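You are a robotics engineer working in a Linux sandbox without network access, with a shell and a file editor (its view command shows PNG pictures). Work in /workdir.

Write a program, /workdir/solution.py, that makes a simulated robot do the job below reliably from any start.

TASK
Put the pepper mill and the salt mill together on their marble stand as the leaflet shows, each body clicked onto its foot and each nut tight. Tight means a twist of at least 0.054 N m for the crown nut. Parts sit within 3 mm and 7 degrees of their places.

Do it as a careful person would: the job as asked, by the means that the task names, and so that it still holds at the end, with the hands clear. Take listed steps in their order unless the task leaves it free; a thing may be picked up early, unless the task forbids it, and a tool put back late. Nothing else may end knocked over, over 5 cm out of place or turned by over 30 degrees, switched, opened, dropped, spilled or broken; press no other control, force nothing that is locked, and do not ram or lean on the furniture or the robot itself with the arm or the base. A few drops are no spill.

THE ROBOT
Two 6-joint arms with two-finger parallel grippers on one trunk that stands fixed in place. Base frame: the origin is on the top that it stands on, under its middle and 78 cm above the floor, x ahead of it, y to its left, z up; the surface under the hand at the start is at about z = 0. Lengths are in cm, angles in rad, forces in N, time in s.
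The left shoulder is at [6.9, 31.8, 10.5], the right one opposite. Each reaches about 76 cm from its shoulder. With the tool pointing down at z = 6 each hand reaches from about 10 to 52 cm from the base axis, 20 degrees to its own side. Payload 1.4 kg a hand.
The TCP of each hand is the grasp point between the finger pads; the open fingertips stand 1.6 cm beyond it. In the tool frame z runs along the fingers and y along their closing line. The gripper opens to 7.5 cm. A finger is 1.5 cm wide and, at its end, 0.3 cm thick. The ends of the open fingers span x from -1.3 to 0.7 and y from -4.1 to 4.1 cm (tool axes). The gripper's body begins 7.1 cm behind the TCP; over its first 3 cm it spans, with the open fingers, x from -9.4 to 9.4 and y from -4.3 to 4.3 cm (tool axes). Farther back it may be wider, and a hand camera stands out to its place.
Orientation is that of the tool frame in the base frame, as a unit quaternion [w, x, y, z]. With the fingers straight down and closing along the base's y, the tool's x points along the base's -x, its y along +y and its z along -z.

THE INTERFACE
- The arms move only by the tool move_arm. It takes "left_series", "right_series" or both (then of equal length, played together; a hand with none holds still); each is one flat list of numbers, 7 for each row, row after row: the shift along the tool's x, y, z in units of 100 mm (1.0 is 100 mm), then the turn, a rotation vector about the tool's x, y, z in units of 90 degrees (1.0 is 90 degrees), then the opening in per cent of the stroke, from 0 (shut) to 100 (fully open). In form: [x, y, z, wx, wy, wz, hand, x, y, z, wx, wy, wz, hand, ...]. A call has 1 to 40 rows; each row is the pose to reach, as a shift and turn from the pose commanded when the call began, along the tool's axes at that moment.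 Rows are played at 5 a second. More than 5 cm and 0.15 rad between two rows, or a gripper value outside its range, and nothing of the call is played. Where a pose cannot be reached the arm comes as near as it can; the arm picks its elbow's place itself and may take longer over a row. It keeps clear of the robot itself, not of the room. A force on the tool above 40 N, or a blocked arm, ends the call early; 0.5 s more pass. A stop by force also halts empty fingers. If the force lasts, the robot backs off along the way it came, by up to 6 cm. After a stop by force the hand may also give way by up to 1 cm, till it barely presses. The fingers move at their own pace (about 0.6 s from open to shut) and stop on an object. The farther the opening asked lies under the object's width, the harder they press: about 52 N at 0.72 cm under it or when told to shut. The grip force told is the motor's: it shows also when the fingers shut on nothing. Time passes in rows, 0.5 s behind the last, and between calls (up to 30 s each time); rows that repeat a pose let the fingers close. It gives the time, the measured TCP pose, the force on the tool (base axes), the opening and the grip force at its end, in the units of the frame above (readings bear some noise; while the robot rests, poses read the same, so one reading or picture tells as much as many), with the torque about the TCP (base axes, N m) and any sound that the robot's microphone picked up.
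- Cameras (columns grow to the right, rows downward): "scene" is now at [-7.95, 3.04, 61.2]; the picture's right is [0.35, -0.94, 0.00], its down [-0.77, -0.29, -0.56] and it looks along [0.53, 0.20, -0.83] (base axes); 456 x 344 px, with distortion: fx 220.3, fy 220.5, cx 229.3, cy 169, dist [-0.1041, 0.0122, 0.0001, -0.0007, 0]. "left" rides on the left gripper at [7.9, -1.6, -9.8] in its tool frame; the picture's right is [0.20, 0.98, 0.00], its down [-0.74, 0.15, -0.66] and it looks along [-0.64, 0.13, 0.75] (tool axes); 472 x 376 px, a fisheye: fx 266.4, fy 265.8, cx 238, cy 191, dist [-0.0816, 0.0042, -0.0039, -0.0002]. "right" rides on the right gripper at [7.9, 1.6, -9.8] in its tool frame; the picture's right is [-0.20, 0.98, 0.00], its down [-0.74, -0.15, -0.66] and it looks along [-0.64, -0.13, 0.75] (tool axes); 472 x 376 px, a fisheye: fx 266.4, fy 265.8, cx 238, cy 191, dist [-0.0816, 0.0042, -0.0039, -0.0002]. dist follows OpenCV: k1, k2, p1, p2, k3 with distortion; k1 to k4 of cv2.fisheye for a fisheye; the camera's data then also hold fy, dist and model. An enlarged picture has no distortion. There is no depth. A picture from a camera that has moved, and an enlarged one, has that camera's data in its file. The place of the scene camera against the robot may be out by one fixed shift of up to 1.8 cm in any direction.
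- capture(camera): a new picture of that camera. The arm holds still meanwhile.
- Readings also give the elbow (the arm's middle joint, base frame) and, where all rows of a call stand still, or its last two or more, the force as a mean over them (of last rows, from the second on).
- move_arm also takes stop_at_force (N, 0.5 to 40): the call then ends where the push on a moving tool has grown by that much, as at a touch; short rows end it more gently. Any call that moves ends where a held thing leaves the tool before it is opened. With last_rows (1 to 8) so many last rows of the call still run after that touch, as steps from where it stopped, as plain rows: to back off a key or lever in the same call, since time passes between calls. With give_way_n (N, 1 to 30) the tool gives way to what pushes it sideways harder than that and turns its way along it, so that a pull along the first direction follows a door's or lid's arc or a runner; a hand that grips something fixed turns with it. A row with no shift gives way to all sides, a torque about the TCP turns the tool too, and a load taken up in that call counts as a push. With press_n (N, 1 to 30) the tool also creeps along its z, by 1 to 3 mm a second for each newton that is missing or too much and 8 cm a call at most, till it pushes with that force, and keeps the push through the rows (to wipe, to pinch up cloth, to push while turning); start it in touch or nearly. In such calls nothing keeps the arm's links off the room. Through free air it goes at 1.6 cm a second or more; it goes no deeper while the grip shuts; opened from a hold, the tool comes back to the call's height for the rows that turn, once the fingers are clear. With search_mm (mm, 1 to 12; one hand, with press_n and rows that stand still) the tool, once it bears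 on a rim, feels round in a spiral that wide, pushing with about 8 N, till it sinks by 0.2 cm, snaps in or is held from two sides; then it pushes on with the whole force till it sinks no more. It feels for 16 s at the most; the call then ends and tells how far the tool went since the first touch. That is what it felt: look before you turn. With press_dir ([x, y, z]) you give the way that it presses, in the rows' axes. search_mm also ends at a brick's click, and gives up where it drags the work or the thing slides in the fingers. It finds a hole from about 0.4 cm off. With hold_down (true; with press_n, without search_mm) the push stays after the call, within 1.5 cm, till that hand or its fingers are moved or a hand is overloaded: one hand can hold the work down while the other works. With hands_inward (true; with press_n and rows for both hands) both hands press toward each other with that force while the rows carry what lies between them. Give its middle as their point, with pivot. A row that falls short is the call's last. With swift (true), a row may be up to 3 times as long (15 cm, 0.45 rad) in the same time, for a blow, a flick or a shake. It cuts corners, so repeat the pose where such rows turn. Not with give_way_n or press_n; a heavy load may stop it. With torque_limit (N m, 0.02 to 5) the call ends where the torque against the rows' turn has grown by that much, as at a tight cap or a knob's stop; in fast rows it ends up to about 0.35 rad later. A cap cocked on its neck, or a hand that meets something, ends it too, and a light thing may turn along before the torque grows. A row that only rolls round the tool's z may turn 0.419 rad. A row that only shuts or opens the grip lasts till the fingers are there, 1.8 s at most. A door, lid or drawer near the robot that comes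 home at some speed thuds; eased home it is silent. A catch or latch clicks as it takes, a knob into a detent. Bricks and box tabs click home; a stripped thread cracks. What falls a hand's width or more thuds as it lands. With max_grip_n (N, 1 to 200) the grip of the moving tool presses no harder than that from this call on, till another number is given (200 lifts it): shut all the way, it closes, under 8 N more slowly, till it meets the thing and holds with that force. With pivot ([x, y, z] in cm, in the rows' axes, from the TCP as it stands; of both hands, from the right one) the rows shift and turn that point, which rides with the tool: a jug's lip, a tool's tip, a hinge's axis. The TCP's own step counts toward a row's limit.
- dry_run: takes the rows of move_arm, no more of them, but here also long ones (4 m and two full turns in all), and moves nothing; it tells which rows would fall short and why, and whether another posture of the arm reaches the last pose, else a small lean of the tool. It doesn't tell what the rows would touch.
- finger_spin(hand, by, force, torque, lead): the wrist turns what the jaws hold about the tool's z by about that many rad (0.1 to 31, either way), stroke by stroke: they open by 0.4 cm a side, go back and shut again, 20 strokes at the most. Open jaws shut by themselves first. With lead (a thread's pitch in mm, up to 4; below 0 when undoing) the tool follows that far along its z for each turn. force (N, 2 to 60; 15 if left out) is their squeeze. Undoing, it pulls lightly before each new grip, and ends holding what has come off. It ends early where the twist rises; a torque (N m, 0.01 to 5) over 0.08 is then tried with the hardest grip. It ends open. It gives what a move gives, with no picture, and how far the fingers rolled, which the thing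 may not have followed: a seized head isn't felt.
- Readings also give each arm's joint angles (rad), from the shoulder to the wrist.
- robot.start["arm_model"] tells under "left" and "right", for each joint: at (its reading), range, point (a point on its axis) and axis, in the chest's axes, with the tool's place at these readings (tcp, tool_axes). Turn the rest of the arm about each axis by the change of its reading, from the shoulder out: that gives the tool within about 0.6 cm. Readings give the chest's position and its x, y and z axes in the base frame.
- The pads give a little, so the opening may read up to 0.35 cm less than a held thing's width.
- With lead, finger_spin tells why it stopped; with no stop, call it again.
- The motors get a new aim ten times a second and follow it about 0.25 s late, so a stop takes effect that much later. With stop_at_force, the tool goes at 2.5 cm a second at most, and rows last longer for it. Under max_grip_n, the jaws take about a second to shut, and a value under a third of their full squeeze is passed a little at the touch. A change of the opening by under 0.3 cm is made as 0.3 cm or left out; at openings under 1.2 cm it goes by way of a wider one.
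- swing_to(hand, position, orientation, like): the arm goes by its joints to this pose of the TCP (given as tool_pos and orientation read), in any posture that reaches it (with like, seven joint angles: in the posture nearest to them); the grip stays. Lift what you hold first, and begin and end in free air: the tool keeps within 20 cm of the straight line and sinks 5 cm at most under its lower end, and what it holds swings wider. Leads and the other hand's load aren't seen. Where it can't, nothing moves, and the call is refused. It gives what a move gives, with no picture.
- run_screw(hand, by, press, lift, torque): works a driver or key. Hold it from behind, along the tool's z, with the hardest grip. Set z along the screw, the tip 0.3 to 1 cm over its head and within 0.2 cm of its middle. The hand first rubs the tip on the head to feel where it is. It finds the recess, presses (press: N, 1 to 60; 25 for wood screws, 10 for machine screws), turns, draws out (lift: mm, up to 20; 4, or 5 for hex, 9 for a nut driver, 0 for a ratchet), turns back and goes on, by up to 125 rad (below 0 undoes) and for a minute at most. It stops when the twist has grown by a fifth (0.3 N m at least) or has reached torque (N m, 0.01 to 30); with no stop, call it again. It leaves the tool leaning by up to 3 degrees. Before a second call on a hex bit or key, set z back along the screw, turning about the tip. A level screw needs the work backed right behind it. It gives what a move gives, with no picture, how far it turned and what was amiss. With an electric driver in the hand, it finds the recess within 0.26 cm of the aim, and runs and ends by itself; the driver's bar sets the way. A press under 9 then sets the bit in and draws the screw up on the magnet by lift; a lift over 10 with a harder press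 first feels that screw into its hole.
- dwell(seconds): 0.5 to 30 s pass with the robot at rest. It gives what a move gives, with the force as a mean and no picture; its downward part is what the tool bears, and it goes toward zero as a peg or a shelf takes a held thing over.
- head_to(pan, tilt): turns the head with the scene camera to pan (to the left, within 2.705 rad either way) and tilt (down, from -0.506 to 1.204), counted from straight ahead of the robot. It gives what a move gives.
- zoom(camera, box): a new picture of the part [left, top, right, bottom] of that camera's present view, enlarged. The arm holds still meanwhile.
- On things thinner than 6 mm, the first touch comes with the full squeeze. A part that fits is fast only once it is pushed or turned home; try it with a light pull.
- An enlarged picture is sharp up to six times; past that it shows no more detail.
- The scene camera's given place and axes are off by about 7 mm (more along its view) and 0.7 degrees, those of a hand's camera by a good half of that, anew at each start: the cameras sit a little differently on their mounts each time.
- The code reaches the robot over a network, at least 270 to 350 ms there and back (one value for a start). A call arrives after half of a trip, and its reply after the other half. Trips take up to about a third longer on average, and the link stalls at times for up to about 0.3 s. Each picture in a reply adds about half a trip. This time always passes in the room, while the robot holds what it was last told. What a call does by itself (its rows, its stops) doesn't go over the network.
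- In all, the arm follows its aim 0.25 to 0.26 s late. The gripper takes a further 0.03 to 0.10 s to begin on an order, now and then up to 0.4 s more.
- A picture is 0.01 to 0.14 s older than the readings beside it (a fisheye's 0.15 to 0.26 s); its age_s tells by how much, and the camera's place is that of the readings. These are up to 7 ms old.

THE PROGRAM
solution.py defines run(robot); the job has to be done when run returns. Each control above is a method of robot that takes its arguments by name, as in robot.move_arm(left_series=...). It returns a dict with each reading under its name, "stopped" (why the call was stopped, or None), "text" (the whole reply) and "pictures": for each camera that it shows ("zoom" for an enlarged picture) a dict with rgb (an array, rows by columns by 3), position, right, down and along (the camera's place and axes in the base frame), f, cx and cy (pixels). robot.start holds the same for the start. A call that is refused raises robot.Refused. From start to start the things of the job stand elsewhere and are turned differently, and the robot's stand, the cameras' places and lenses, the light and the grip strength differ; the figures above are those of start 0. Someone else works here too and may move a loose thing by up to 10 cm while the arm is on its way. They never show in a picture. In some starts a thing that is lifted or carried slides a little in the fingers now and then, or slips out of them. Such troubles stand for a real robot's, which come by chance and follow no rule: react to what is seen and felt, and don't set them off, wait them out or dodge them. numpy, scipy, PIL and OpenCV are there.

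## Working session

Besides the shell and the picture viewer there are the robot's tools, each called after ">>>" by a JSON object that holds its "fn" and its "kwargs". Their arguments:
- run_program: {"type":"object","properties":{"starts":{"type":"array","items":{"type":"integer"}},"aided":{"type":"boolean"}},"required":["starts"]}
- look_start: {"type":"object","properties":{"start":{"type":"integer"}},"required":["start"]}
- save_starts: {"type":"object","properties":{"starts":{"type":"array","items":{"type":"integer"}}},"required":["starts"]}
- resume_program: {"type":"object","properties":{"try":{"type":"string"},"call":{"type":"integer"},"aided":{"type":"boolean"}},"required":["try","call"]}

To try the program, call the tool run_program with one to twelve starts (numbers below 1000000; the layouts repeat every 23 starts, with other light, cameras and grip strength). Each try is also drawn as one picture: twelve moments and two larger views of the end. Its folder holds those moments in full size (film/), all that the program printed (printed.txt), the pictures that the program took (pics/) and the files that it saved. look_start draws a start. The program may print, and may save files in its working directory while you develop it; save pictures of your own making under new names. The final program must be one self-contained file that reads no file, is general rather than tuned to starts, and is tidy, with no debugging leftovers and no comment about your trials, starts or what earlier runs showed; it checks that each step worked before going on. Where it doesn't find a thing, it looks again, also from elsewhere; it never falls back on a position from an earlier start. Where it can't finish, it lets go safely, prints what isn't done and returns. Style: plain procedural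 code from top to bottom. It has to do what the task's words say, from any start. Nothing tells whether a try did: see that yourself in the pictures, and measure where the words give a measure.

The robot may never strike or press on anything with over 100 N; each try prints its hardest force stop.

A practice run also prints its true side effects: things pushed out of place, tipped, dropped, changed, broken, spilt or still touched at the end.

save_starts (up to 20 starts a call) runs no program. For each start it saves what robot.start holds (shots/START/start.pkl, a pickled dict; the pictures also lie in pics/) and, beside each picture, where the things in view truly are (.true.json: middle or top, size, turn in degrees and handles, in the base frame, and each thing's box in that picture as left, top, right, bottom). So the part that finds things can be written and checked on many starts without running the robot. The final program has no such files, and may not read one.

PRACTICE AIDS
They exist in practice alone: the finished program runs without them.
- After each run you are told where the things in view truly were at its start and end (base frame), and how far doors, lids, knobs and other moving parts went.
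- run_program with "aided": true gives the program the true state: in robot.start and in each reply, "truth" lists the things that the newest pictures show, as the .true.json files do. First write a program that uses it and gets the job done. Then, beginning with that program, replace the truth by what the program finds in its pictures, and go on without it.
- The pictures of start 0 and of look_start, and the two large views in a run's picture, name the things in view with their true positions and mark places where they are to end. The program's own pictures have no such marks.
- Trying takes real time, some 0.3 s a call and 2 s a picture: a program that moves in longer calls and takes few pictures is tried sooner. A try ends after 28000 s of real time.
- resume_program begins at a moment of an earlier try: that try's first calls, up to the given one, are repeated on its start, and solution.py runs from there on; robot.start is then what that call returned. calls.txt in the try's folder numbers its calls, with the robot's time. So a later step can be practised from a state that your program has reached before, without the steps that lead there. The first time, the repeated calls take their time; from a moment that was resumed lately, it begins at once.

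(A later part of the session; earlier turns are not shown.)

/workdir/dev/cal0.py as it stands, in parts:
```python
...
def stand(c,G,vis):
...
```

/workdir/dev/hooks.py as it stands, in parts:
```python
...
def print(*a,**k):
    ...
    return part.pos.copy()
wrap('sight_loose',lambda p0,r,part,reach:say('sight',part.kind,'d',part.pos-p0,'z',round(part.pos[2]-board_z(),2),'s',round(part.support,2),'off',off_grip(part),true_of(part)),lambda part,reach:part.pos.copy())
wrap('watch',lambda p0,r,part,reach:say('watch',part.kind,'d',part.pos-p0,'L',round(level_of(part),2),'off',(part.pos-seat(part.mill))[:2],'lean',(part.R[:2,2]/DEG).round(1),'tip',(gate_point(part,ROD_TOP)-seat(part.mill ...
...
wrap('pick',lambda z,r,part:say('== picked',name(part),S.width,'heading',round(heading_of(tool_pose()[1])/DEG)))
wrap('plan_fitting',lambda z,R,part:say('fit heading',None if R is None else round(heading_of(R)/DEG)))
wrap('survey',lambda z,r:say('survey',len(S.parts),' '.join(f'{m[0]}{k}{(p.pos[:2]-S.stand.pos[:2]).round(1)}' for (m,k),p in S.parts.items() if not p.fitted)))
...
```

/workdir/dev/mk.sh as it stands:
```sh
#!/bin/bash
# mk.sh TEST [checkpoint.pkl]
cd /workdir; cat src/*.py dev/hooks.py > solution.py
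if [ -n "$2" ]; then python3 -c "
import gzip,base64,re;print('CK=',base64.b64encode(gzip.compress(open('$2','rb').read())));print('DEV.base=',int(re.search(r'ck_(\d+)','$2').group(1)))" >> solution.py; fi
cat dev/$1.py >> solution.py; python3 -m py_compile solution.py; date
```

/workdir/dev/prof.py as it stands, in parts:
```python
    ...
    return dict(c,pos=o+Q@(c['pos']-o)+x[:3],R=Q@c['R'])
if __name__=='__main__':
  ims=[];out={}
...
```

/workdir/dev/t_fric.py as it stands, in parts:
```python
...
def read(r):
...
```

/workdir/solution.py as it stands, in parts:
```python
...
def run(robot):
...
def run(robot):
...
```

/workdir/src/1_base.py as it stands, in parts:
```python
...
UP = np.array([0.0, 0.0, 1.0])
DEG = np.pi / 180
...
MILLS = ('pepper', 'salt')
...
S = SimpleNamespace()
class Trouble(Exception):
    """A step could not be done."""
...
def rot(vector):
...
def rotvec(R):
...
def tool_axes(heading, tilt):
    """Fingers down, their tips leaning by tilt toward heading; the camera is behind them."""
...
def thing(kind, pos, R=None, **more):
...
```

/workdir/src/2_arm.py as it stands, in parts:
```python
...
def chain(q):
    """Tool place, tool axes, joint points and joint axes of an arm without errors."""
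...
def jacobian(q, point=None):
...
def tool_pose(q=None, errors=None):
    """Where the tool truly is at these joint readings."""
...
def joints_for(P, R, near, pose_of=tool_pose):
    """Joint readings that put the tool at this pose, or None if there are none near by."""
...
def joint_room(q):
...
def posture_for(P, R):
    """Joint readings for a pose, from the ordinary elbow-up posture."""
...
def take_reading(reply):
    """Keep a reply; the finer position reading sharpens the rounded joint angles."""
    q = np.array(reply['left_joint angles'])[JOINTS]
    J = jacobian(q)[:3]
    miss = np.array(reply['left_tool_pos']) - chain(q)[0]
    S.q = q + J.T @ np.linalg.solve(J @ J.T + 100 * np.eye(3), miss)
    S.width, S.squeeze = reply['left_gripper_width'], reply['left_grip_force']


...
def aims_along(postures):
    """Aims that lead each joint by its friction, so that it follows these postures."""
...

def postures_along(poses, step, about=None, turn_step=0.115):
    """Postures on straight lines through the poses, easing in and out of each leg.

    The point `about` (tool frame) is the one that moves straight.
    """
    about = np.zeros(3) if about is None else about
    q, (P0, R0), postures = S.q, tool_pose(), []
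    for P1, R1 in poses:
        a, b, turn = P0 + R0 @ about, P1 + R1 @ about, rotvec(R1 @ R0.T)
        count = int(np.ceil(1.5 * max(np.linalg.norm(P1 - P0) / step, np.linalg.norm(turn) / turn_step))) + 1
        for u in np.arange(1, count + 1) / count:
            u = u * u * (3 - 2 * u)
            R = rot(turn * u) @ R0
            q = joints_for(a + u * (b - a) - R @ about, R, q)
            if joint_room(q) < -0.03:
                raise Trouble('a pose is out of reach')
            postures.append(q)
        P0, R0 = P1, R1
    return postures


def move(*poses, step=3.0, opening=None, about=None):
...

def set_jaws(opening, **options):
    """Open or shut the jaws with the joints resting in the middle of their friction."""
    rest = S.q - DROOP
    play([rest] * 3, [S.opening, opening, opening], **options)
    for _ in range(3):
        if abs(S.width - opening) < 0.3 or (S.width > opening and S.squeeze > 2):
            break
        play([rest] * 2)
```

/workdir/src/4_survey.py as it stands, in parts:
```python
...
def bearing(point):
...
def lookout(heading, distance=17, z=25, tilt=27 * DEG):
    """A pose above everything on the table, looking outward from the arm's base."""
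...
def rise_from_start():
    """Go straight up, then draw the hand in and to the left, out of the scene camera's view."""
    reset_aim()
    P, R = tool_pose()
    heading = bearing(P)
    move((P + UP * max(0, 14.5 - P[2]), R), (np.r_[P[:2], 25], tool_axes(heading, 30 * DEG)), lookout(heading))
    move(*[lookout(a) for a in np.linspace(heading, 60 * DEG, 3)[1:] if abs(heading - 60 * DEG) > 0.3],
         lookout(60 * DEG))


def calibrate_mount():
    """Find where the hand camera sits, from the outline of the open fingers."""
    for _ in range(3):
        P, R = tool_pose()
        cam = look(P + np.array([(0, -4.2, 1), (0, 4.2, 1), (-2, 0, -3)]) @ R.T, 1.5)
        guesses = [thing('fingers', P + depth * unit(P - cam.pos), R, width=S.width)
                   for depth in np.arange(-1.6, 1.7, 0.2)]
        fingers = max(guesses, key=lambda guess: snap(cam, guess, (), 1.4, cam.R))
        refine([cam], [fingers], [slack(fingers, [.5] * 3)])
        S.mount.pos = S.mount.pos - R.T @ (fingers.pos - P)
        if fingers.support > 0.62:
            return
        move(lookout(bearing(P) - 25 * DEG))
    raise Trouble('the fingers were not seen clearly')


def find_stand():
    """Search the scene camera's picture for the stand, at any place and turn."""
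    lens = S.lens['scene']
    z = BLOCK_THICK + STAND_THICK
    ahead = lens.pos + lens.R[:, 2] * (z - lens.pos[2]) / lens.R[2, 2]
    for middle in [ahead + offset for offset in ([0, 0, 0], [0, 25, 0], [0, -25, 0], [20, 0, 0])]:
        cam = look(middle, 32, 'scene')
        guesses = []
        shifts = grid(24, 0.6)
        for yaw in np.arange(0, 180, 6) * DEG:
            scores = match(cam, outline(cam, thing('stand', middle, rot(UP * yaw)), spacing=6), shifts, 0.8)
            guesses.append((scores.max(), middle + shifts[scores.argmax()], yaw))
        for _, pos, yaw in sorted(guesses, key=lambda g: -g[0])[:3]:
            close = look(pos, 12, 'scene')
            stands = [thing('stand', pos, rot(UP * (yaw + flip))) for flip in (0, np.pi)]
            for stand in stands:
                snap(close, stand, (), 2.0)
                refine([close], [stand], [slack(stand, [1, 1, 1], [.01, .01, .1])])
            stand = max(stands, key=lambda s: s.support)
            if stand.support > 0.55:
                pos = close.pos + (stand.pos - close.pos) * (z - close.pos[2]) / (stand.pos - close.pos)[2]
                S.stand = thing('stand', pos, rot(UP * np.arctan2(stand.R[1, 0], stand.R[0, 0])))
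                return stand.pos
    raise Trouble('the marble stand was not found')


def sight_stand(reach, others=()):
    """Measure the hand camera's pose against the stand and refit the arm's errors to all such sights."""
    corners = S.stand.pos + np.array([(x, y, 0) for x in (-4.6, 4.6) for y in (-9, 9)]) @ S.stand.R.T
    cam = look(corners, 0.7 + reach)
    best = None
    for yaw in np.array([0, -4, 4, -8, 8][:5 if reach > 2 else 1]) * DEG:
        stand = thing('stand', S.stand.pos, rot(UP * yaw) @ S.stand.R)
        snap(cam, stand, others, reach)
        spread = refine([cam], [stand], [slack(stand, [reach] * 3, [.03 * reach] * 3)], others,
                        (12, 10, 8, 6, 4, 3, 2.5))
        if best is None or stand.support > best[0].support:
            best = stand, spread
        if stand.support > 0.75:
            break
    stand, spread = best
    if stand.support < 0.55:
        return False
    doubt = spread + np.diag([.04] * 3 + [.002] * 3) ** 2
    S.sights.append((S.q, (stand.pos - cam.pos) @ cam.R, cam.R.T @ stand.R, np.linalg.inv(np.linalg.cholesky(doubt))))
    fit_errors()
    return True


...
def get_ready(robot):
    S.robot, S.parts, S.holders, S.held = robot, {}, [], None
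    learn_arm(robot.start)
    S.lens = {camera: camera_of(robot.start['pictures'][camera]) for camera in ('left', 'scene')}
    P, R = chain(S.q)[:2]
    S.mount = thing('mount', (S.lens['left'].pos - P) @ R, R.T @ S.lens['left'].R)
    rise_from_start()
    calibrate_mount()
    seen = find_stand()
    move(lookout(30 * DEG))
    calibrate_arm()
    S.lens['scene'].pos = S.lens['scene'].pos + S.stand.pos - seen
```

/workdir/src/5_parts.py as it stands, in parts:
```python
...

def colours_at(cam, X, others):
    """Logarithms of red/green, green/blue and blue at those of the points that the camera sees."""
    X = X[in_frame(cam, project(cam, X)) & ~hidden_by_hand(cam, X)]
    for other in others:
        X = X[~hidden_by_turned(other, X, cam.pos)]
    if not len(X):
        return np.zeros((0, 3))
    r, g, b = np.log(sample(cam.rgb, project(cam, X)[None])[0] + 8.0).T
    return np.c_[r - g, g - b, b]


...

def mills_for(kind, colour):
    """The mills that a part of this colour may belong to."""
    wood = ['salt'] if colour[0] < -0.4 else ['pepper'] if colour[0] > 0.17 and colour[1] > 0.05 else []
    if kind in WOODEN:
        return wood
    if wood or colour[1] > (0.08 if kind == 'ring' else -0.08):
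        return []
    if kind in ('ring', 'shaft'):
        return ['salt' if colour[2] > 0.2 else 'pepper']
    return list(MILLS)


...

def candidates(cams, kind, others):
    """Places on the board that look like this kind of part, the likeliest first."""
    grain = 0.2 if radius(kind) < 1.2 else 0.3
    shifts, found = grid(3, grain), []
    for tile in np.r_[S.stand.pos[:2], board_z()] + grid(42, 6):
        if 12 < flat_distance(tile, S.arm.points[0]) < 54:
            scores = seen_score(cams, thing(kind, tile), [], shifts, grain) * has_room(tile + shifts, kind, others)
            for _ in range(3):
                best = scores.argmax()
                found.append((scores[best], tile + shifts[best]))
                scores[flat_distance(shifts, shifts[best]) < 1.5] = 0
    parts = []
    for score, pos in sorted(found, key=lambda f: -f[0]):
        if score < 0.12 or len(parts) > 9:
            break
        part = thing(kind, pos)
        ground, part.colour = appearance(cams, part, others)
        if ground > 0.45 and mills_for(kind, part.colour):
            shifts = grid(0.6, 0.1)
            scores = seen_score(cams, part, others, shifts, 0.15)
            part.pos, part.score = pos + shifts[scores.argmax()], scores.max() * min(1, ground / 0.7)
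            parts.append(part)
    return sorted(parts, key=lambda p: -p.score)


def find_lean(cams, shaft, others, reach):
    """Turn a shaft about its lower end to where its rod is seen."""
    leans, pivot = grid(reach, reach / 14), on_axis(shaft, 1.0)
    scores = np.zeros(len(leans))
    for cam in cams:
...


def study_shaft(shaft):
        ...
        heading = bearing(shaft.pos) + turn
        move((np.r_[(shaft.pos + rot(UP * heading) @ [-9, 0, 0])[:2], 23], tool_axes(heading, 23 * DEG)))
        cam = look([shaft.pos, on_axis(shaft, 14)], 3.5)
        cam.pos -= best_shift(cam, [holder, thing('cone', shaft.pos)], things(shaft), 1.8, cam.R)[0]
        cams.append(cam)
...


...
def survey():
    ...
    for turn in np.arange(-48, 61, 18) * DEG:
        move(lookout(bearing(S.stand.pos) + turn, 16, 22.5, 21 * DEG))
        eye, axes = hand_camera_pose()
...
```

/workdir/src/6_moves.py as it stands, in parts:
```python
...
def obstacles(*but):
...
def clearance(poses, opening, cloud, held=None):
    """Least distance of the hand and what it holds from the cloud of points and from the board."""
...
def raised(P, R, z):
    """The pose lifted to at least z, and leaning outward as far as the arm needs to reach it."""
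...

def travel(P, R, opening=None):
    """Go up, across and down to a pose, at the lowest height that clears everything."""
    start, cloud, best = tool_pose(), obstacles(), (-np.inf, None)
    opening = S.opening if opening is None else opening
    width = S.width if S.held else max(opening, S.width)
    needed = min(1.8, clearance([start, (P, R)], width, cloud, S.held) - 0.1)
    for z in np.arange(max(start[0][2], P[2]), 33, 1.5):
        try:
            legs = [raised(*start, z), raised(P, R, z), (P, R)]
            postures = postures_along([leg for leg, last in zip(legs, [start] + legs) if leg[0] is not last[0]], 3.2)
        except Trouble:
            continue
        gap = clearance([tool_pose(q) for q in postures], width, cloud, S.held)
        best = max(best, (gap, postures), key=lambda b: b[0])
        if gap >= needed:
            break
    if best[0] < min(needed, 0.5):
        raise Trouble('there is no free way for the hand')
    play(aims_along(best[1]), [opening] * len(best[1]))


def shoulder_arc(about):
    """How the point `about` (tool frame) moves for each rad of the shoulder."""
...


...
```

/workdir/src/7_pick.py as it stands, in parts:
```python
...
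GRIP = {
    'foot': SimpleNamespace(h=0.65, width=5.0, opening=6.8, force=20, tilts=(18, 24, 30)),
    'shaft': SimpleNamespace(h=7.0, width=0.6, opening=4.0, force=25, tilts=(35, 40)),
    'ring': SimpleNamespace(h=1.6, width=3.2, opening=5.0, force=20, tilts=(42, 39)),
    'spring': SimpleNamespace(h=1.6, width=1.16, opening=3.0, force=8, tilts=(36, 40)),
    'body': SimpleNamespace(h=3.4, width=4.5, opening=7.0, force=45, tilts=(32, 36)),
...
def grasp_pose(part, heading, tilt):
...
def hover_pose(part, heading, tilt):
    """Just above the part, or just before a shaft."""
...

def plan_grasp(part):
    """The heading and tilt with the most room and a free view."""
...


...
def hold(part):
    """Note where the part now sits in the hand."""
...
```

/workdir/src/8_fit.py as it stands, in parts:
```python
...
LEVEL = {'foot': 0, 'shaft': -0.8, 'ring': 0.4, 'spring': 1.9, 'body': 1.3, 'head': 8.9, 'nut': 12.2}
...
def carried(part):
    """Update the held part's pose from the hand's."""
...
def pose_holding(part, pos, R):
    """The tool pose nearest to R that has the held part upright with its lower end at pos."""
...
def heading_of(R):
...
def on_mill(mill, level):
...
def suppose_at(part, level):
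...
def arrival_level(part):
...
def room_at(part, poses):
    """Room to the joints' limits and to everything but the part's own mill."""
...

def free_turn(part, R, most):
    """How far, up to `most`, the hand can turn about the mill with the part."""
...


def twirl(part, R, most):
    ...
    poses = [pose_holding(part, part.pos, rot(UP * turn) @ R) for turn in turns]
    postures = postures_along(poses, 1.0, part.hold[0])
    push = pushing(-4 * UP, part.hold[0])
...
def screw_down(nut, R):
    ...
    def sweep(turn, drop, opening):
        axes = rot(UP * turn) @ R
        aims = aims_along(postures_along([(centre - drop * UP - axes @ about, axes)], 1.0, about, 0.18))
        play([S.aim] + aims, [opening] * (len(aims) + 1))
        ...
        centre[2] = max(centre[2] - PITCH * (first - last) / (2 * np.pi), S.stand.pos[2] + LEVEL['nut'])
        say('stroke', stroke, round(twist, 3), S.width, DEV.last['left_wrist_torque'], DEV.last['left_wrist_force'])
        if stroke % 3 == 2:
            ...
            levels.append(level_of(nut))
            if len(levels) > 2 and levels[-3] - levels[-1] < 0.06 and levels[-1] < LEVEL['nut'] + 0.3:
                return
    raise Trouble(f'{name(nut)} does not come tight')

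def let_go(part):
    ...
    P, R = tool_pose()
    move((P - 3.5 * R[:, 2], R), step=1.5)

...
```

>>> {"fn": "run_program", "kwargs": {"starts": [0,2,3,13], "aided": true}}

```text
start 0: the program ran to its end; ended at 128 s after 54 calls; force stops 0; side effects: none; picture: runs/020_start0/film.png
truly, at the start (base frame, cm): pepper mill foot middle [35.0, 51.2, 4.6], turned -90.0 degrees; silver cone shaft middle [44.5, 43.9, 10.6], turned -91.0 degrees; silver burr ring middle [26.0, 59.7, 4.9], turned -90.0 degrees; mill spring middle [28.5, 53.7, 5.0], turned -90.0 degrees; pepper mill head middle [43.5, 59.4, 5.3], turned -90.0 degrees; salt mill foot middle [26.5, 15.7, 4.6], turned -90.0 degrees; white cone shaft middle [35.7, 15.0, 10.6], turned -90.0 degrees; white burr ring middle [26.5, 24.7, 4.9], turned -90.0 degrees; mill spring middle [28.5, 48.2, 5.0], turned -90.0 degrees; salt mill head middle [35.0, 59.4, 5.3], turned -90.0 degrees; pepper mill body middle [43.5, 51.2, 7.7], turned -90.0 degrees; crown nut middle [23.3, 53.7, 4.4], turned -90.0 degrees; salt mill body middle [43.5, 15.0, 7.7], turned -90.0 degrees; crown nut middle [23.3, 48.2, 4.4], turned -90.0 degrees; potato piece middle [40.7, -33.4, 3.4], turned -87.0 degrees; potato piece middle [45.7, -33.1, 3.7], turned -82.0 degrees
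truly, at the end (base frame, cm): pepper mill foot middle [35.0, 51.2, 4.6], turned -90.0 degrees; silver cone shaft middle [44.5, 43.9, 10.6], turned -91.0 degrees; silver burr ring middle [26.0, 59.7, 4.9], turned -90.0 degrees; mill spring middle [28.5, 53.7, 5.0], turned -90.0 degrees; pepper mill head middle [43.5, 59.4, 5.3], turned -90.0 degrees; salt mill foot middle [26.5, 15.7, 4.6], turned -90.0 degrees; white cone shaft middle [35.7, 15.0, 10.6], turned -90.0 degrees; white burr ring middle [26.5, 24.7, 4.9], turned -90.0 degrees; mill spring middle [28.5, 48.2, 5.0], turned -90.0 degrees; salt mill head middle [35.0, 59.4, 5.3], turned -90.0 degrees; pepper mill body middle [43.5, 51.2, 7.7], turned -90.0 degrees; crown nut middle [23.3, 53.7, 4.4], turned -90.0 degrees; salt mill body middle [43.5, 15.0, 7.7], turned -90.0 degrees; crown nut middle [23.3, 48.2, 4.4], turned -90.0 degrees; potato piece middle [40.7, -33.4, 3.4], turned -87.0 degrees; potato piece middle [45.7, -33.1, 3.7], turned -82.0 degrees
a pose is out of reach; trying again
a pose is out of reach; trying again
a pose is out of reach; trying again
a pose is out of reach; trying again
Stopped: the pepper foot could not be fitted. Not done: pepper foot, salt foot, pepper shaft, salt shaft, pepper ring, salt ring, pepper spring, salt spring, pepper body, salt body, pepper head, salt head, pepper nut, salt nut

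start 2: the program ran to its end; ended at 111 s after 45 calls; force stops 0; side effects: none; picture: runs/020_start2/film.png
truly, at the start (base frame, cm): pepper mill foot middle [30.0, 56.2, 4.6], turned -90.0 degrees; silver cone shaft middle [39.5, 48.8, 10.6], turned -90.0 degrees; silver burr ring middle [21.0, 64.7, 4.9], turned -90.0 degrees; mill spring middle [23.5, 58.7, 5.0], turned -90.0 degrees; pepper mill head middle [38.5, 64.4, 5.3], turned -90.0 degrees; salt mill foot middle [21.5, 20.7, 4.6], turned -90.0 degrees; white cone shaft middle [30.7, 20.0, 10.6], turned -90.0 degrees; white burr ring middle [21.5, 29.7, 4.9], turned -90.0 degrees; salt mill head middle [30.0, 64.4, 5.3], turned -90.0 degrees; pepper mill body middle [38.5, 56.2, 7.7], turned -90.0 degrees; salt mill body middle [38.5, 20.0, 7.7], turned -90.0 degrees; crown nut middle [18.3, 53.2, 4.4], turned -90.0 degrees; potato piece middle [40.7, -28.1, 3.7], turned -82.0 degrees; potato piece middle [41.1, -32.0, 3.9], turned -90.0 degrees; potato piece middle [38.3, -32.7, 3.3], turned -90.0 degrees; wooden bowl middle [36.8, -32.9, 4.2], turned -90.0 degrees
truly, at the end (base frame, cm): pepper mill foot middle [30.0, 56.2, 4.6], turned -90.0 degrees; silver cone shaft middle [39.5, 48.8, 10.6], turned -90.0 degrees; silver burr ring middle [21.0, 64.7, 4.9], turned -90.0 degrees; mill spring middle [23.5, 58.7, 5.0], turned -90.0 degrees; pepper mill head middle [38.5, 64.4, 5.3], turned -90.0 degrees; salt mill foot middle [21.5, 20.7, 4.6], turned -90.0 degrees; white cone shaft middle [30.7, 20.0, 10.6], turned -90.0 degrees; white burr ring middle [21.5, 29.7, 4.9], turned -90.0 degrees; mill spring middle [23.5, 53.2, 5.0], turned -90.0 degrees; salt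 mill head middle [30.0, 64.4, 5.3], turned -90.0 degrees; pepper mill body middle [38.5, 56.2, 7.7], turned -90.0 degrees; crown nut middle [18.3, 58.7, 4.4], turned -90.0 degrees; salt mill body middle [38.5, 20.0, 7.7], turned -90.0 degrees; crown nut middle [18.3, 53.2, 4.4], turned -90.0 degrees; potato piece middle [40.7, -28.1, 3.7], turned -82.0 degrees; potato piece middle [41.1, -32.0, 3.9], turned -90.0 degrees
a pose is out of reach; trying again
a pose is out of reach; trying again
a pose is out of reach; trying again
a pose is out of reach; trying again
Stopped: the pepper foot could not be fitted. Not done: pepper foot, salt foot, pepper shaft, salt shaft, pepper ring, salt ring, pepper spring, salt spring, pepper body, salt body, pepper head, salt head, pepper nut, salt nut

start 3: the program ran to its end; ended at 129 s after 54 calls; force stops 0; side effects: none; picture: runs/020_start3/film.png
truly, at the start (base frame, cm): pepper mill foot middle [35.0, 51.2, 4.6], turned -90.0 degrees; silver cone shaft middle [44.5, 43.8, 10.6], turned -90.0 degrees; silver burr ring middle [26.0, 59.7, 4.9], turned -90.0 degrees; mill spring middle [28.5, 53.7, 5.0], turned -90.0 degrees; pepper mill head middle [43.5, 59.4, 5.3], turned -90.0 degrees; salt mill foot middle [26.5, 15.7, 4.6], turned -90.0 degrees; white cone shaft middle [35.7, 15.0, 10.6], turned -90.0 degrees; white burr ring middle [26.5, 24.7, 4.9], turned -90.0 degrees; mill spring middle [28.5, 48.2, 5.0], turned -90.0 degrees; salt mill head middle [35.0, 59.4, 5.3], turned -90.0 degrees; pepper mill body middle [43.5, 51.2, 7.7], turned -90.0 degrees; crown nut middle [23.3, 53.7, 4.4], turned -90.0 degrees; salt mill body middle [43.5, 15.0, 7.7], turned -90.0 degrees;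 crown nut middle [23.3, 48.2, 4.4], turned -90.0 degrees; potato piece middle [40.7, -33.4, 3.4], turned -87.0 degrees; potato piece middle [45.7, -33.1, 3.7], turned -82.0 degrees
truly, at the end (base frame, cm): pepper mill foot middle [35.0, 51.2, 4.6], turned -90.0 degrees; silver cone shaft middle [44.5, 43.8, 10.6], turned -90.0 degrees; silver burr ring middle [26.0, 59.7, 4.9], turned -90.0 degrees; mill spring middle [28.5, 53.7, 5.0], turned -90.0 degrees; pepper mill head middle [43.5, 59.4, 5.3], turned -90.0 degrees; salt mill foot middle [26.5, 15.7, 4.6], turned -90.0 degrees; white cone shaft middle [35.7, 15.0, 10.6], turned -90.0 degrees; white burr ring middle [26.5, 24.7, 4.9], turned -90.0 degrees; mill spring middle [28.5, 48.2, 5.0], turned -90.0 degrees; salt mill head middle [35.0, 59.4, 5.3], turned -90.0 degrees; pepper mill body middle [43.5, 51.2, 7.7], turned -90.0 degrees; crown nut middle [23.3, 53.7, 4.4], turned -90.0 degrees; salt mill body middle [43.5, 15.0, 7.7], turned -90.0 degrees; crown nut middle [23.3, 48.2, 4.4], turned -90.0 degrees; potato piece middle [40.7, -33.4, 3.4], turned -87.0 degrees; potato piece middle [45.7, -33.1, 3.7], turned -82.0 degrees
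a pose is out of reach; trying again
a pose is out of reach; trying again
a pose is out of reach; trying again
a pose is out of reach; trying again
Stopped: the pepper foot could not be fitted. Not done: pepper foot, salt foot, pepper shaft, salt shaft, pepper ring, salt ring, pepper spring, salt spring, pepper body, salt body, pepper head, salt head, pepper nut, salt nut

start 13: the program ran to its end; ended at 120 s after 53 calls; force stops 0; side effects: none; picture: runs/020_start13/film.png
truly, at the start (base frame, cm): pepper mill foot middle [35.0, 46.2, 4.6], turned -90.0 degrees; silver cone shaft middle [44.5, 40.3, 10.7], turned -90.0 degrees; silver burr ring middle [26.0, 54.7, 4.9], turned -90.0 degrees; mill spring middle [28.5, 48.7, 5.0], turned -90.0 degrees; pepper mill head middle [43.5, 54.4, 5.3], turned -90.0 degrees; salt mill foot middle [26.5, 10.7, 4.6], turned -90.0 degrees; white cone shaft middle [35.7, 10.0, 10.6], turned -90.0 degrees; white burr ring middle [26.5, 19.7, 4.9], turned -90.0 degrees; mill spring middle [28.5, 43.2, 5.0], turned -90.0 degrees; salt mill head middle [35.0, 54.4, 5.3], turned -90.0 degrees; pepper mill body middle [43.5, 46.2, 7.7], turned -90.0 degrees; crown nut middle [23.3, 48.7, 4.4], turned -90.0 degrees; salt mill body middle [43.5, 10.0, 7.7], turned -90.0 degrees; crown nut middle [23.3, 43.2, 4.4], turned -90.0 degrees; butter wrapper middle [38.0, -26.1, 3.1], its own corners [[36.8, -24.0, 3.0], [35.9, -27.3, 3.1], [39.1, -28.2, 3.1], [40.0, -24.9, 3.0]], 100% lying open; small glass bowl middle [38.1, -25.9, 2.1], turned -90.0 degrees
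truly, at the end (base frame, cm): pepper mill foot middle [35.0, 46.2, 4.6], turned -90.0 degrees; silver cone shaft middle [44.5, 40.3, 10.7], turned -90.0 degrees; silver burr ring middle [26.0, 54.7, 4.9], turned -90.0 degrees; mill spring middle [28.5, 48.7, 5.0], turned -90.0 degrees; pepper mill head middle [43.5, 54.4, 5.3], turned -90.0 degrees; salt mill foot middle [26.5, 10.7, 4.6], turned -90.0 degrees; white cone shaft middle [35.7, 10.0, 10.6], turned -90.0 degrees; white burr ring middle [26.5, 19.7, 4.9], turned -90.0 degrees; mill spring middle [28.5, 43.2, 5.0], turned -90.0 degrees; salt mill head middle [35.0, 54.4, 5.3], turned -90.0 degrees; pepper mill body middle [43.5, 46.2, 7.7], turned -90.0 degrees; crown nut middle [23.3, 48.7, 4.4], turned -90.0 degrees; salt mill body middle [43.5, 10.0, 7.7], turned -90.0 degrees; crown nut middle [23.3, 43.2, 4.4], turned -90.0 degrees; butter wrapper middle [38.0, -26.1, 3.1], its own corners [[36.8, -24.0, 3.0], [35.9, -27.3, 3.1], [39.1, -28.2, 3.1], [40.0, -24.9, 3.0]], 100% lying open; small glass bowl middle [38.1, -25.9, 2.1], turned -90.0 degrees
a pose is out of reach; trying again
a pose is out of reach; trying again
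a pose is out of reach; trying again
a pose is out of reach; trying again
Stopped: the pepper foot could not be fitted. Not done: pepper foot, salt foot, pepper shaft, salt shaft, pepper ring, salt ring, pepper spring, salt spring, pepper body, salt body, pepper head, salt head, pepper nut, salt nut
```

```bash
cd /workdir; cat runs/020_start0/trace.txt | head -20; cat > dev/mock.py <<'E'
"""mock.py START.. : run the planning of src/*.py on a kinematic robot with perfect sight"""
import sys,glob,pickle,json,numpy as np,time
from types import SimpleNamespace as NS
src=''.join(open(f).read() for f in sorted(glob.glob('/workdir/src/*.py')))
T={'body':[(43.5,51.2),(43.5,15)],'foot':[(35,51.2),(26.5,15.7)],'head':[(43.5,59.4),(35,59.4)],'ring':[(26,59.7),(26.5,24.7)],'shaft':[(44.5,43.8),(35.7,15)],'spring':[(28.5,53.7),(28.5,48.2)],'nut':[(23.3,53.7),(23.3,48.2)]}
def go(n,verbose):
    g={};exec(compile(src,'src','exec'),g);m=NS(**g);S=m.S
    start=pickle.load(open(f'/workdir/shots/{n}/start.pkl','rb'))
    th=json.load(open(glob.glob(f'/workdir/shots/{n}/pics/*scene*.true.json')[0]))['things']
    off=np.array([t['centre'][:2] for t in th if t['name']=='salt mill foot'][0])-T['foot'][1]
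    class Robot:
        class Refused(Exception): pass
        t=0;w=7.5;calls=0
        def reply(s):
            q=s.q;P=m.chain(q)[0]
            return {'left_joint angles':[q[0],q[1],0,*q[2:]],'left_tool_pos':P,'left_gripper_width':s.w,'left_grip_force':10,'text':'snap','stopped':None}
        def swing_to(s,**k): s.aim=s.q.copy();return s.reply()
        def move_arm(s,left_series,**k):
            P0,R0=m.chain(s.aim)[:2];s.calls+=1;s.t+=.9
            for r in np.reshape(left_series,(-1,7)):
                a=m.joints_for(P0+R0@r[:3]*10,R0@m.rot(r[3:6]*np.pi/2),s.aim,m.chain);s.aim=a;s.t+=.2
                s.q=np.clip(s.q,a+m.DROOP-m.FRICTION,a+m.DROOP+m.FRICTION)
                s.w=max(r[6]*.075,m.GRIP[s.kind].width if hasattr(s,'kind') else 0)
            return s.reply()
    rb=Robot();rb.start=start;rb.q=np.array(start['left_joint angles'])[m.JOINTS];rb.aim=rb.q.copy()
    g['say']=lambda *a:None;g['DEV']=NS(last={'left_wrist_torque':0,'left_wrist_force':0})
    g['calibrate_mount']=lambda:None
    def find_stand():
        S.stand=m.thing('stand',[39.5+off[0],30.2+off[1],5.6]);return S.stand.pos
    g['find_stand']=find_stand
    def sight_stand(*a): S.sights.append(0)
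    g['sight_stand']=sight_stand
    g['look']=lambda *a,**k:NS(pos=np.zeros(3),R=np.eye(3))
    g['best_shift']=lambda *a:(np.zeros(3),1);g['find_lean']=lambda *a:0;g['refine']=lambda *a:0
    g['colours_at']=lambda *a:np.zeros((3,3))
    g['candidates']=lambda cams,kind,others:[m.thing(kind,[*(np.array(p)+off),3.6],colour=i) for i,p in enumerate(T[kind])]
    g['mills_for']=lambda kind,c:[m.MILLS[c]]
    def sight_loose(part,reach): rb.kind=part.kind;rb.t+=1.5;return True
    g['sight_loose']=sight_loose
    def watch(part,reach):
        rb.t+=3;part.support=1
        if part is S.held: m.carried(part)
        elif part.kind=='nut': m.suppose_at(part,12.2)
        m.hold(part)
    g['watch']=watch
    out=[]
    pg=g['plan_grasp']
    def plan_grasp(part):
        r=pg(part);h,t=r;gap=m.clearance([m.grasp_pose(part,h,t),m.hover_pose(part,h,t)],m.GRIP[part.kind].opening,m.obstacles(part))
        out.append(f'\n {part.mill[0]}{part.kind:7} turn {(h-m.bearing(part.pos))/m.DEG:4.0f} tilt {t/m.DEG:.0f} gap {gap:.1f}');return r
    g['plan_grasp']=plan_grasp
    pf=g['plan_fitting']
    def plan_fitting(part):
        R=pf(part);ro,gap=m.room_at(part,[m.pose_holding(part,m.on_mill(part.mill,l),R) for l in np.linspace(m.arrival_level(part),m.LEVEL[part.kind]+.5,4)])
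        out.append(f'| fit {m.heading_of(R)/m.DEG:4.0f} room {ro:.2f} gap {gap:.1f}');return R
    g['plan_fitting']=plan_fitting
    ft=g['free_turn']
    def free_turn(*a):
        r=ft(*a);out.append(f'ft {r/m.DEG:.0f}');return r
    g['free_turn']=free_turn
    tr=g['travel'];pl=g['play'];top=[0]
    def play(aims,*a,**k):
        top[0]=max([top[0]]+[m.chain(q)[0][2] for q in aims]);return pl(aims,*a,**k)
    g['play']=play
    def travel(*a):
        top[0]=0;tr(*a);out.append(f'z{top[0]:.0f}')
    g['travel']=travel
    t0=time.time();print(n,off,end=' ');g['run'](rb)
    if verbose: print(' '.join(out))
    print('   sim',round(rb.t),'calls',rb.calls,'cpu',round(time.time()-t0))
if __name__=='__main__':
    for n in sys.argv[1:]: go(int(n.rstrip('v')),n.endswith('v'))
E
python3 - <<'E'
import glob,json
L={}
for d in sorted(glob.glob('/workdir/shots/*'),key=lambda d:int(d.split('/')[-1])):
    th=json.load(open(glob.glob(d+'/pics/*scene*.true.json')[0]))['things']
    L.setdefault(tuple([t['centre'][:2] for t in th if t['name']=='salt mill foot'][0]),[]).append(d.split('/')[-1])
print(L)
E
python3 - <<'E'
s=open('/workdir/src/5_parts.py').read()
s=s.replace("""        move((np.r_[(shaft.pos + rot(UP * heading) @ [-9, 0, 0])[:2], 23], tool_axes(heading, 23 * DEG)))
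""","""        move(raised(shaft.pos + rot(UP * heading) @ [-9, 0, 0], tool_axes(heading, 23 * DEG), 23))
""")
open('/workdir/src/5_parts.py','w').write(s)
E
python3 dev/mock.py 0v
```

```text
[36 70s] ready [38.95 29.52  5.84] 8
[36 70s] #### install pepper foot
[50 90s] survey 14 pbody[ 4.6 21.1] sbody[  4.3 -15. ] sfoot[-13. -14.] pfoot[-4.1 21.1] phead[ 4.3 29.4] shead[-4.1 29.1] sring[-13.1  -5.1] pring[-13.   29.9] sshaft[ -3.7 -15. ] pshaft[ 5.3 13.9] pspring[-10.6  23.7] sspring[-10.7  18. ] pnut[-15.9  23.7] snut[-16.   18.1]
[50 90s] PRINT a pose is out of reach; trying again
[51 123s] survey 0 
[51 123s] PRINT a pose is out of reach; trying again
[52 124s] survey 0 
[52 124s] PRINT a pose is out of reach; trying again
[53 126s] survey 0 
[53 126s] PRINT a pose is out of reach; trying again
[54 128s] PRINT Stopped: the pepper foot could not be fitted. Not done: pepper foot, salt foot, pepper shaft, salt shaft, pepper ring, salt ring, pepper spring, salt spring, pepper body, salt body, pepper head, salt head, pepper nut, salt nut
[54 128s] real 294 cpu 62
{(26.5, 15.7): ['0', '3', '4', '10', '16', '20', '23', '26', '27', '28', '32', '39'], (21.5, 20.7): ['2', '25'], (26.5, 10.7): ['6', '13', '36'], (26.5, 5.7): ['8', '31'], (21.5, 15.7): ['11', '12', '34'], (21.5, 10.7): ['15', '19', '30'], (21.5, 5.7): ['21']}
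0 [0. 0.] a pose is out of reach; trying again
a pose is out of reach; trying again
a pose is out of reach; trying again
a pose is out of reach; trying again
Stopped: the pepper nut could not be fitted. Not done: pepper nut, salt nut

 pfoot    turn  -36 tilt 18 gap 1.8 z23 | fit  -21 room 0.54 gap 0.8 z14 
 sfoot    turn   24 tilt 24 gap 2.4 z11 | fit  -28 room 0.69 gap 0.8 z16 
 pshaft   turn  -24 tilt 35 gap 2.3 z15 | fit   -4 room 0.69 gap 4.9 z17 
 sshaft   turn    0 tilt 35 gap 4.1 z21 | fit  -27 room 0.67 gap 2.8 z17 
 pring    turn   72 tilt 42 gap 1.9 z17 | fit  -22 room 0.48 gap 1.6 z25 
 sring    turn   24 tilt 39 gap 2.6 z14 | fit  -28 room 0.49 gap 1.7 z24 
 pspring  turn   24 tilt 36 gap 2.3 z18 | fit  -21 room 0.36 gap 2.8 z24 
 sspring  turn    0 tilt 36 gap 2.4 z15 | fit  -28 room 0.42 gap 2.7 z24 
 pbody    turn    0 tilt 32 gap 2.1 z23 | fit  -21 room 0.20 gap 3.2 z26 
 sbody    turn   24 tilt 32 gap 2.5 z23 | fit   -8 room 0.31 gap 2.2 z26 
 phead    turn  -36 tilt 25 gap 2.4 z23 | fit  -21 room 0.17 gap 3.0 z23 
 shead    turn  -48 tilt 25 gap 3.1 z22 | fit  -28 room 0.21 gap 2.5 z23 
 pnut     turn  -60 tilt 24 gap 2.5 z22 | fit  -21 room 0.17 gap 4.8 z23 ft 57 ft -57 z26 
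 pnut     turn   24 tilt 24 gap 3.3 z23 | fit  -22 room 0.17 gap 4.8 z23 ft 57 ft -57 z26 
 pnut     turn   24 tilt 24 gap 3.3 z23 | fit  -22 room 0.17 gap 4.8 z23 ft 57 ft -57 z26 
 pnut     turn   24 tilt 24 gap 3.3 z23 | fit  -22 room 0.17 gap 4.8 z23 ft 57 ft -57 z26
   sim 1373 calls 306 cpu 35
```

```bash
cd /workdir; python3 - <<'E'
def sub(f,a,b,n=1):
    s=open(f).read();assert a in s,(f,a);open(f,'w').write(s.replace(a,b))
f='src/2_arm.py'
s=open(f).read()
a=s.index('def postures_along');b=s.index('def set_jaws')
s=s[:a]+'''def eased(shift, turn, step, turn_step=0.115):
    """Shares of a way, one for each row, that start and end gently."""
    count = int(np.ceil(1.5 * max(np.linalg.norm(shift) / step, np.linalg.norm(turn) / turn_step))) + 1
    u = np.arange(1, count + 1) / count
    return u * u * (3 - 2 * u)


def postures_along(q, poses, step, about=np.zeros(3), turn_step=0.115):
    """Postures from q through the poses, such that the point `about` (tool frame) moves in straight lines."""
    (P0, R0), postures = tool_pose(q), []
    for P1, R1 in poses:
        a, b, turn = P0 + R0 @ about, P1 + R1 @ about, rotvec(R1 @ R0.T)
        for u in eased(P1 - P0, turn, step, turn_step):
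            R = rot(turn * u) @ R0
            q = joints_for(a + u * (b - a) - R @ about, R, q)
            if joint_room(q) < -0.03:
                raise Trouble('a pose is out of reach')
            postures.append(q)
        P0, R0 = P1, R1
    return postures


def postures_between(a, b):
    """Postures on the way that the joints take most simply, which curves round the arm's base."""
    motion = jacobian((a + b) / 2) @ (b - a)
    return [a + u * (b - a) for u in eased(motion[:3], motion[3:], 3.5, 0.14)]


def reachable_posture(P, R):
    q = posture_for(P, R)
    if joint_room(q) < -0.03:
        raise Trouble('a pose is out of reach')
    return q


def move(*poses, step=3.0):
    play(aims_along(postures_along(S.q, poses, step)))


def glide(P, R):
    """Go from one pose high over the table to another."""
    play(aims_along(postures_between(S.q, reachable_posture(P, R))))


'''+s[b:]
open(f,'w').write(s)
f='src/4_survey.py'
sub(f,"""    move((P + UP * max(0, 14.5 - P[2]), R), (np.r_[P[:2], 25], tool_axes(heading, 30 * DEG)), lookout(heading))
    move(*[lookout(a) for a in np.linspace(heading, 60 * DEG, 3)[1:] if abs(heading - 60 * DEG) > 0.3],
         lookout(60 * DEG))
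""","""    move((P + UP * max(0, 14.5 - P[2]), R), (np.r_[P[:2], 25], tool_axes(heading, 30 * DEG)), lookout(heading))
    glide(*lookout(60 * DEG))
""")
sub(f,"move(lookout(bearing(P) - 25 * DEG))","glide(*lookout(bearing(P) - 25 * DEG))")
sub(f,"move(lookout(30 * DEG))","glide(*lookout(30 * DEG))")
f='src/5_parts.py'
sub(f,"move(raised(shaft.pos","glide(*raised(shaft.pos")
sub(f,"move(lookout(bearing(S.stand.pos) + turn","glide(*lookout(bearing(S.stand.pos) + turn")
f='src/6_moves.py'
s=open(f).read()
a=s.index('def travel');b=s.index('def shoulder_arc')
s=s[:a]+'''def travel(P, R, opening=None):
    """Go up, across and down to a pose, at the lowest height that clears everything."""
    ends, cloud, best = [S.q, reachable_posture(P, R)], obstacles(), (-np.inf, None)
    opening = S.opening if opening is None else opening
    width = S.width if S.held else max(opening, S.width)
    needed = min(1.8, clearance([tool_pose(q) for q in ends], width, cloud, S.held) - 0.1)
    for z in np.arange(max(tool_pose()[0][2], P[2]), 33, 1.5):
        try:
            rise, fall = ([q] + postures_along(q, [raised(*tool_pose(q), z)], 3.2) for q in ends)
        except Trouble:
            continue
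        postures = rise[1:] + postures_between(rise[-1], fall[-1]) + fall[-2::-1]
        gap = clearance([tool_pose(q) for q in postures], width, cloud, S.held)
        best = max(best, (gap, postures), key=lambda b: b[0])
        if gap >= needed:
            break
    if best[0] < min(needed, 0.5):
        raise Trouble('there is no free way for the hand')
    play(aims_along(best[1]), [opening] * len(best[1]))


'''+s[b:]
open(f,'w').write(s)
f='src/8_fit.py'
sub(f,"postures_along(poses, 1.0, part.hold[0])","postures_along(S.q, poses, 1.0, part.hold[0])")
sub(f,"postures_along([(centre","postures_along(S.q, [(centre")
sub(f,"""LEVEL['nut'] + 0.3:
                return
""","""LEVEL['nut'] + 0.3:
                return sweep(0, 0, grip.opening)
""")
sub(f,"    move((P - 3.5 * R[:, 2], R), step=1.5)","    move(raised(P - 3.5 * R[:, 2] * [1, 1, 0], R, P[2] - 3.5 * R[2, 2]), step=1.5)")
E
(python3 dev/mock.py 0 2v 6 8 > /tmp/a.txt 2>&1 & python3 dev/mock.py 11 15 21v > /tmp/b.txt 2>&1; wait); cat /tmp/a.txt /tmp/b.txt
```

```text
0 [0. 0.] Both mills are assembled.
   sim 1006 calls 228 cpu 33
2 [-5.  5.] Both mills are assembled.

 pfoot    turn  -48 tilt 18 gap 1.8 z25 | fit  -11 room 0.55 gap 0.8 z16 
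 sfoot    turn   24 tilt 24 gap 2.5 z15 | fit   -9 room 0.69 gap 1.0 z22 
 pshaft   turn  -36 tilt 35 gap 2.2 z18 | fit   -7 room 0.60 gap 4.8 z17 
 sshaft   turn    0 tilt 35 gap 4.1 z22 | fit  -22 room 0.60 gap 3.1 z17 
 pring    turn   60 tilt 42 gap 1.9 z22 | fit  -11 room 0.44 gap 1.7 z25 
 sring    turn    0 tilt 39 gap 2.6 z14 | fit  -19 room 0.43 gap 1.7 z25 
 pspring  turn   12 tilt 36 gap 2.3 z22 | fit  -11 room 0.33 gap 2.8 z25 
 sspring  turn    0 tilt 36 gap 2.3 z16 | fit  -19 room 0.38 gap 2.8 z25 
 pbody    turn  -12 tilt 32 gap 2.1 z22 | fit  -11 room 0.19 gap 3.6 z26 
 sbody    turn   12 tilt 32 gap 2.5 z23 | fit   -9 room 0.27 gap 2.1 z26 
 phead    turn  -48 tilt 25 gap 2.4 z24 | fit  -11 room 0.17 gap 3.4 z25 
 shead    turn   36 tilt 25 gap 4.4 z23 | fit  -19 room 0.21 gap 2.5 z24 
 pnut     turn    0 tilt 24 gap 3.0 z22 | fit  -11 room 0.17 gap 5.2 z23 ft 57 ft -57 
 snut     turn  -60 tilt 24 gap 4.6 z24 | fit  -19 room 0.21 gap 5.1 z24 ft 57 ft -57 z25
   sim 1006 calls 227 cpu 36
6 [ 0. -5.] Both mills are assembled.
   sim 1017 calls 230 cpu 36
8 [  0. -10.] Both mills are assembled.
   sim 1009 calls 229 cpu 30
11 [-5.  0.] Both mills are assembled.
   sim 1001 calls 225 cpu 33
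15 [-5. -5.] Both mills are assembled.
   sim 1005 calls 226 cpu 34
21 [ -5. -10.] Both mills are assembled.

 pfoot    turn  -24 tilt 18 gap 1.8 z24 | fit  -30 room 0.57 gap 0.8 z16 
 sfoot    turn  -36 tilt 18 gap 2.2 z14 | fit  -37 room 0.59 gap 0.8 z17 
 pshaft   turn  -12 tilt 35 gap 2.2 z21 | fit   -6 room 0.66 gap 4.8 z17 
 sshaft   turn    0 tilt 35 gap 2.8 z23 | fit  -45 room 0.66 gap 1.0 z17 
 pring    turn   72 tilt 42 gap 1.9 z24 | fit  -30 room 0.50 gap 1.7 z26 
 sring    turn  -36 tilt 42 gap 1.9 z16 | fit  -37 room 0.58 gap 1.7 z26 
 pspring  turn  -24 tilt 36 gap 2.6 z24 | fit  -30 room 0.39 gap 2.8 z24 
 sspring  turn    0 tilt 36 gap 2.9 z16 | fit  -37 room 0.45 gap 1.9 z25 
 pbody    turn  -36 tilt 32 gap 2.2 z23 | fit  -30 room 0.24 gap 3.0 z26 
 sbody    turn   36 tilt 32 gap 2.4 z23 | fit  -57 room 0.20 gap 1.4 z26 
 phead    turn  -24 tilt 25 gap 2.4 z19 | fit  -30 room 0.21 gap 3.0 z23 
 shead    turn   48 tilt 25 gap 4.8 z22 | fit  -37 room 0.24 gap 2.9 z23 
 pnut     turn  -60 tilt 24 gap 2.4 z24 | fit  -30 room 0.21 gap 4.3 z23 ft 57 ft -57 
 snut     turn  -24 tilt 24 gap 4.6 z24 | fit  -37 room 0.24 gap 4.8 z24 ft 57 ft -57 z26
   sim 1003 calls 226 cpu 35
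```

```bash
cd /workdir
dev/mk.sh t_all; python3 dev/lint.py solution.py
```

```text
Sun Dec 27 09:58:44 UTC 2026
undefined CK run
unused ['slim']
```

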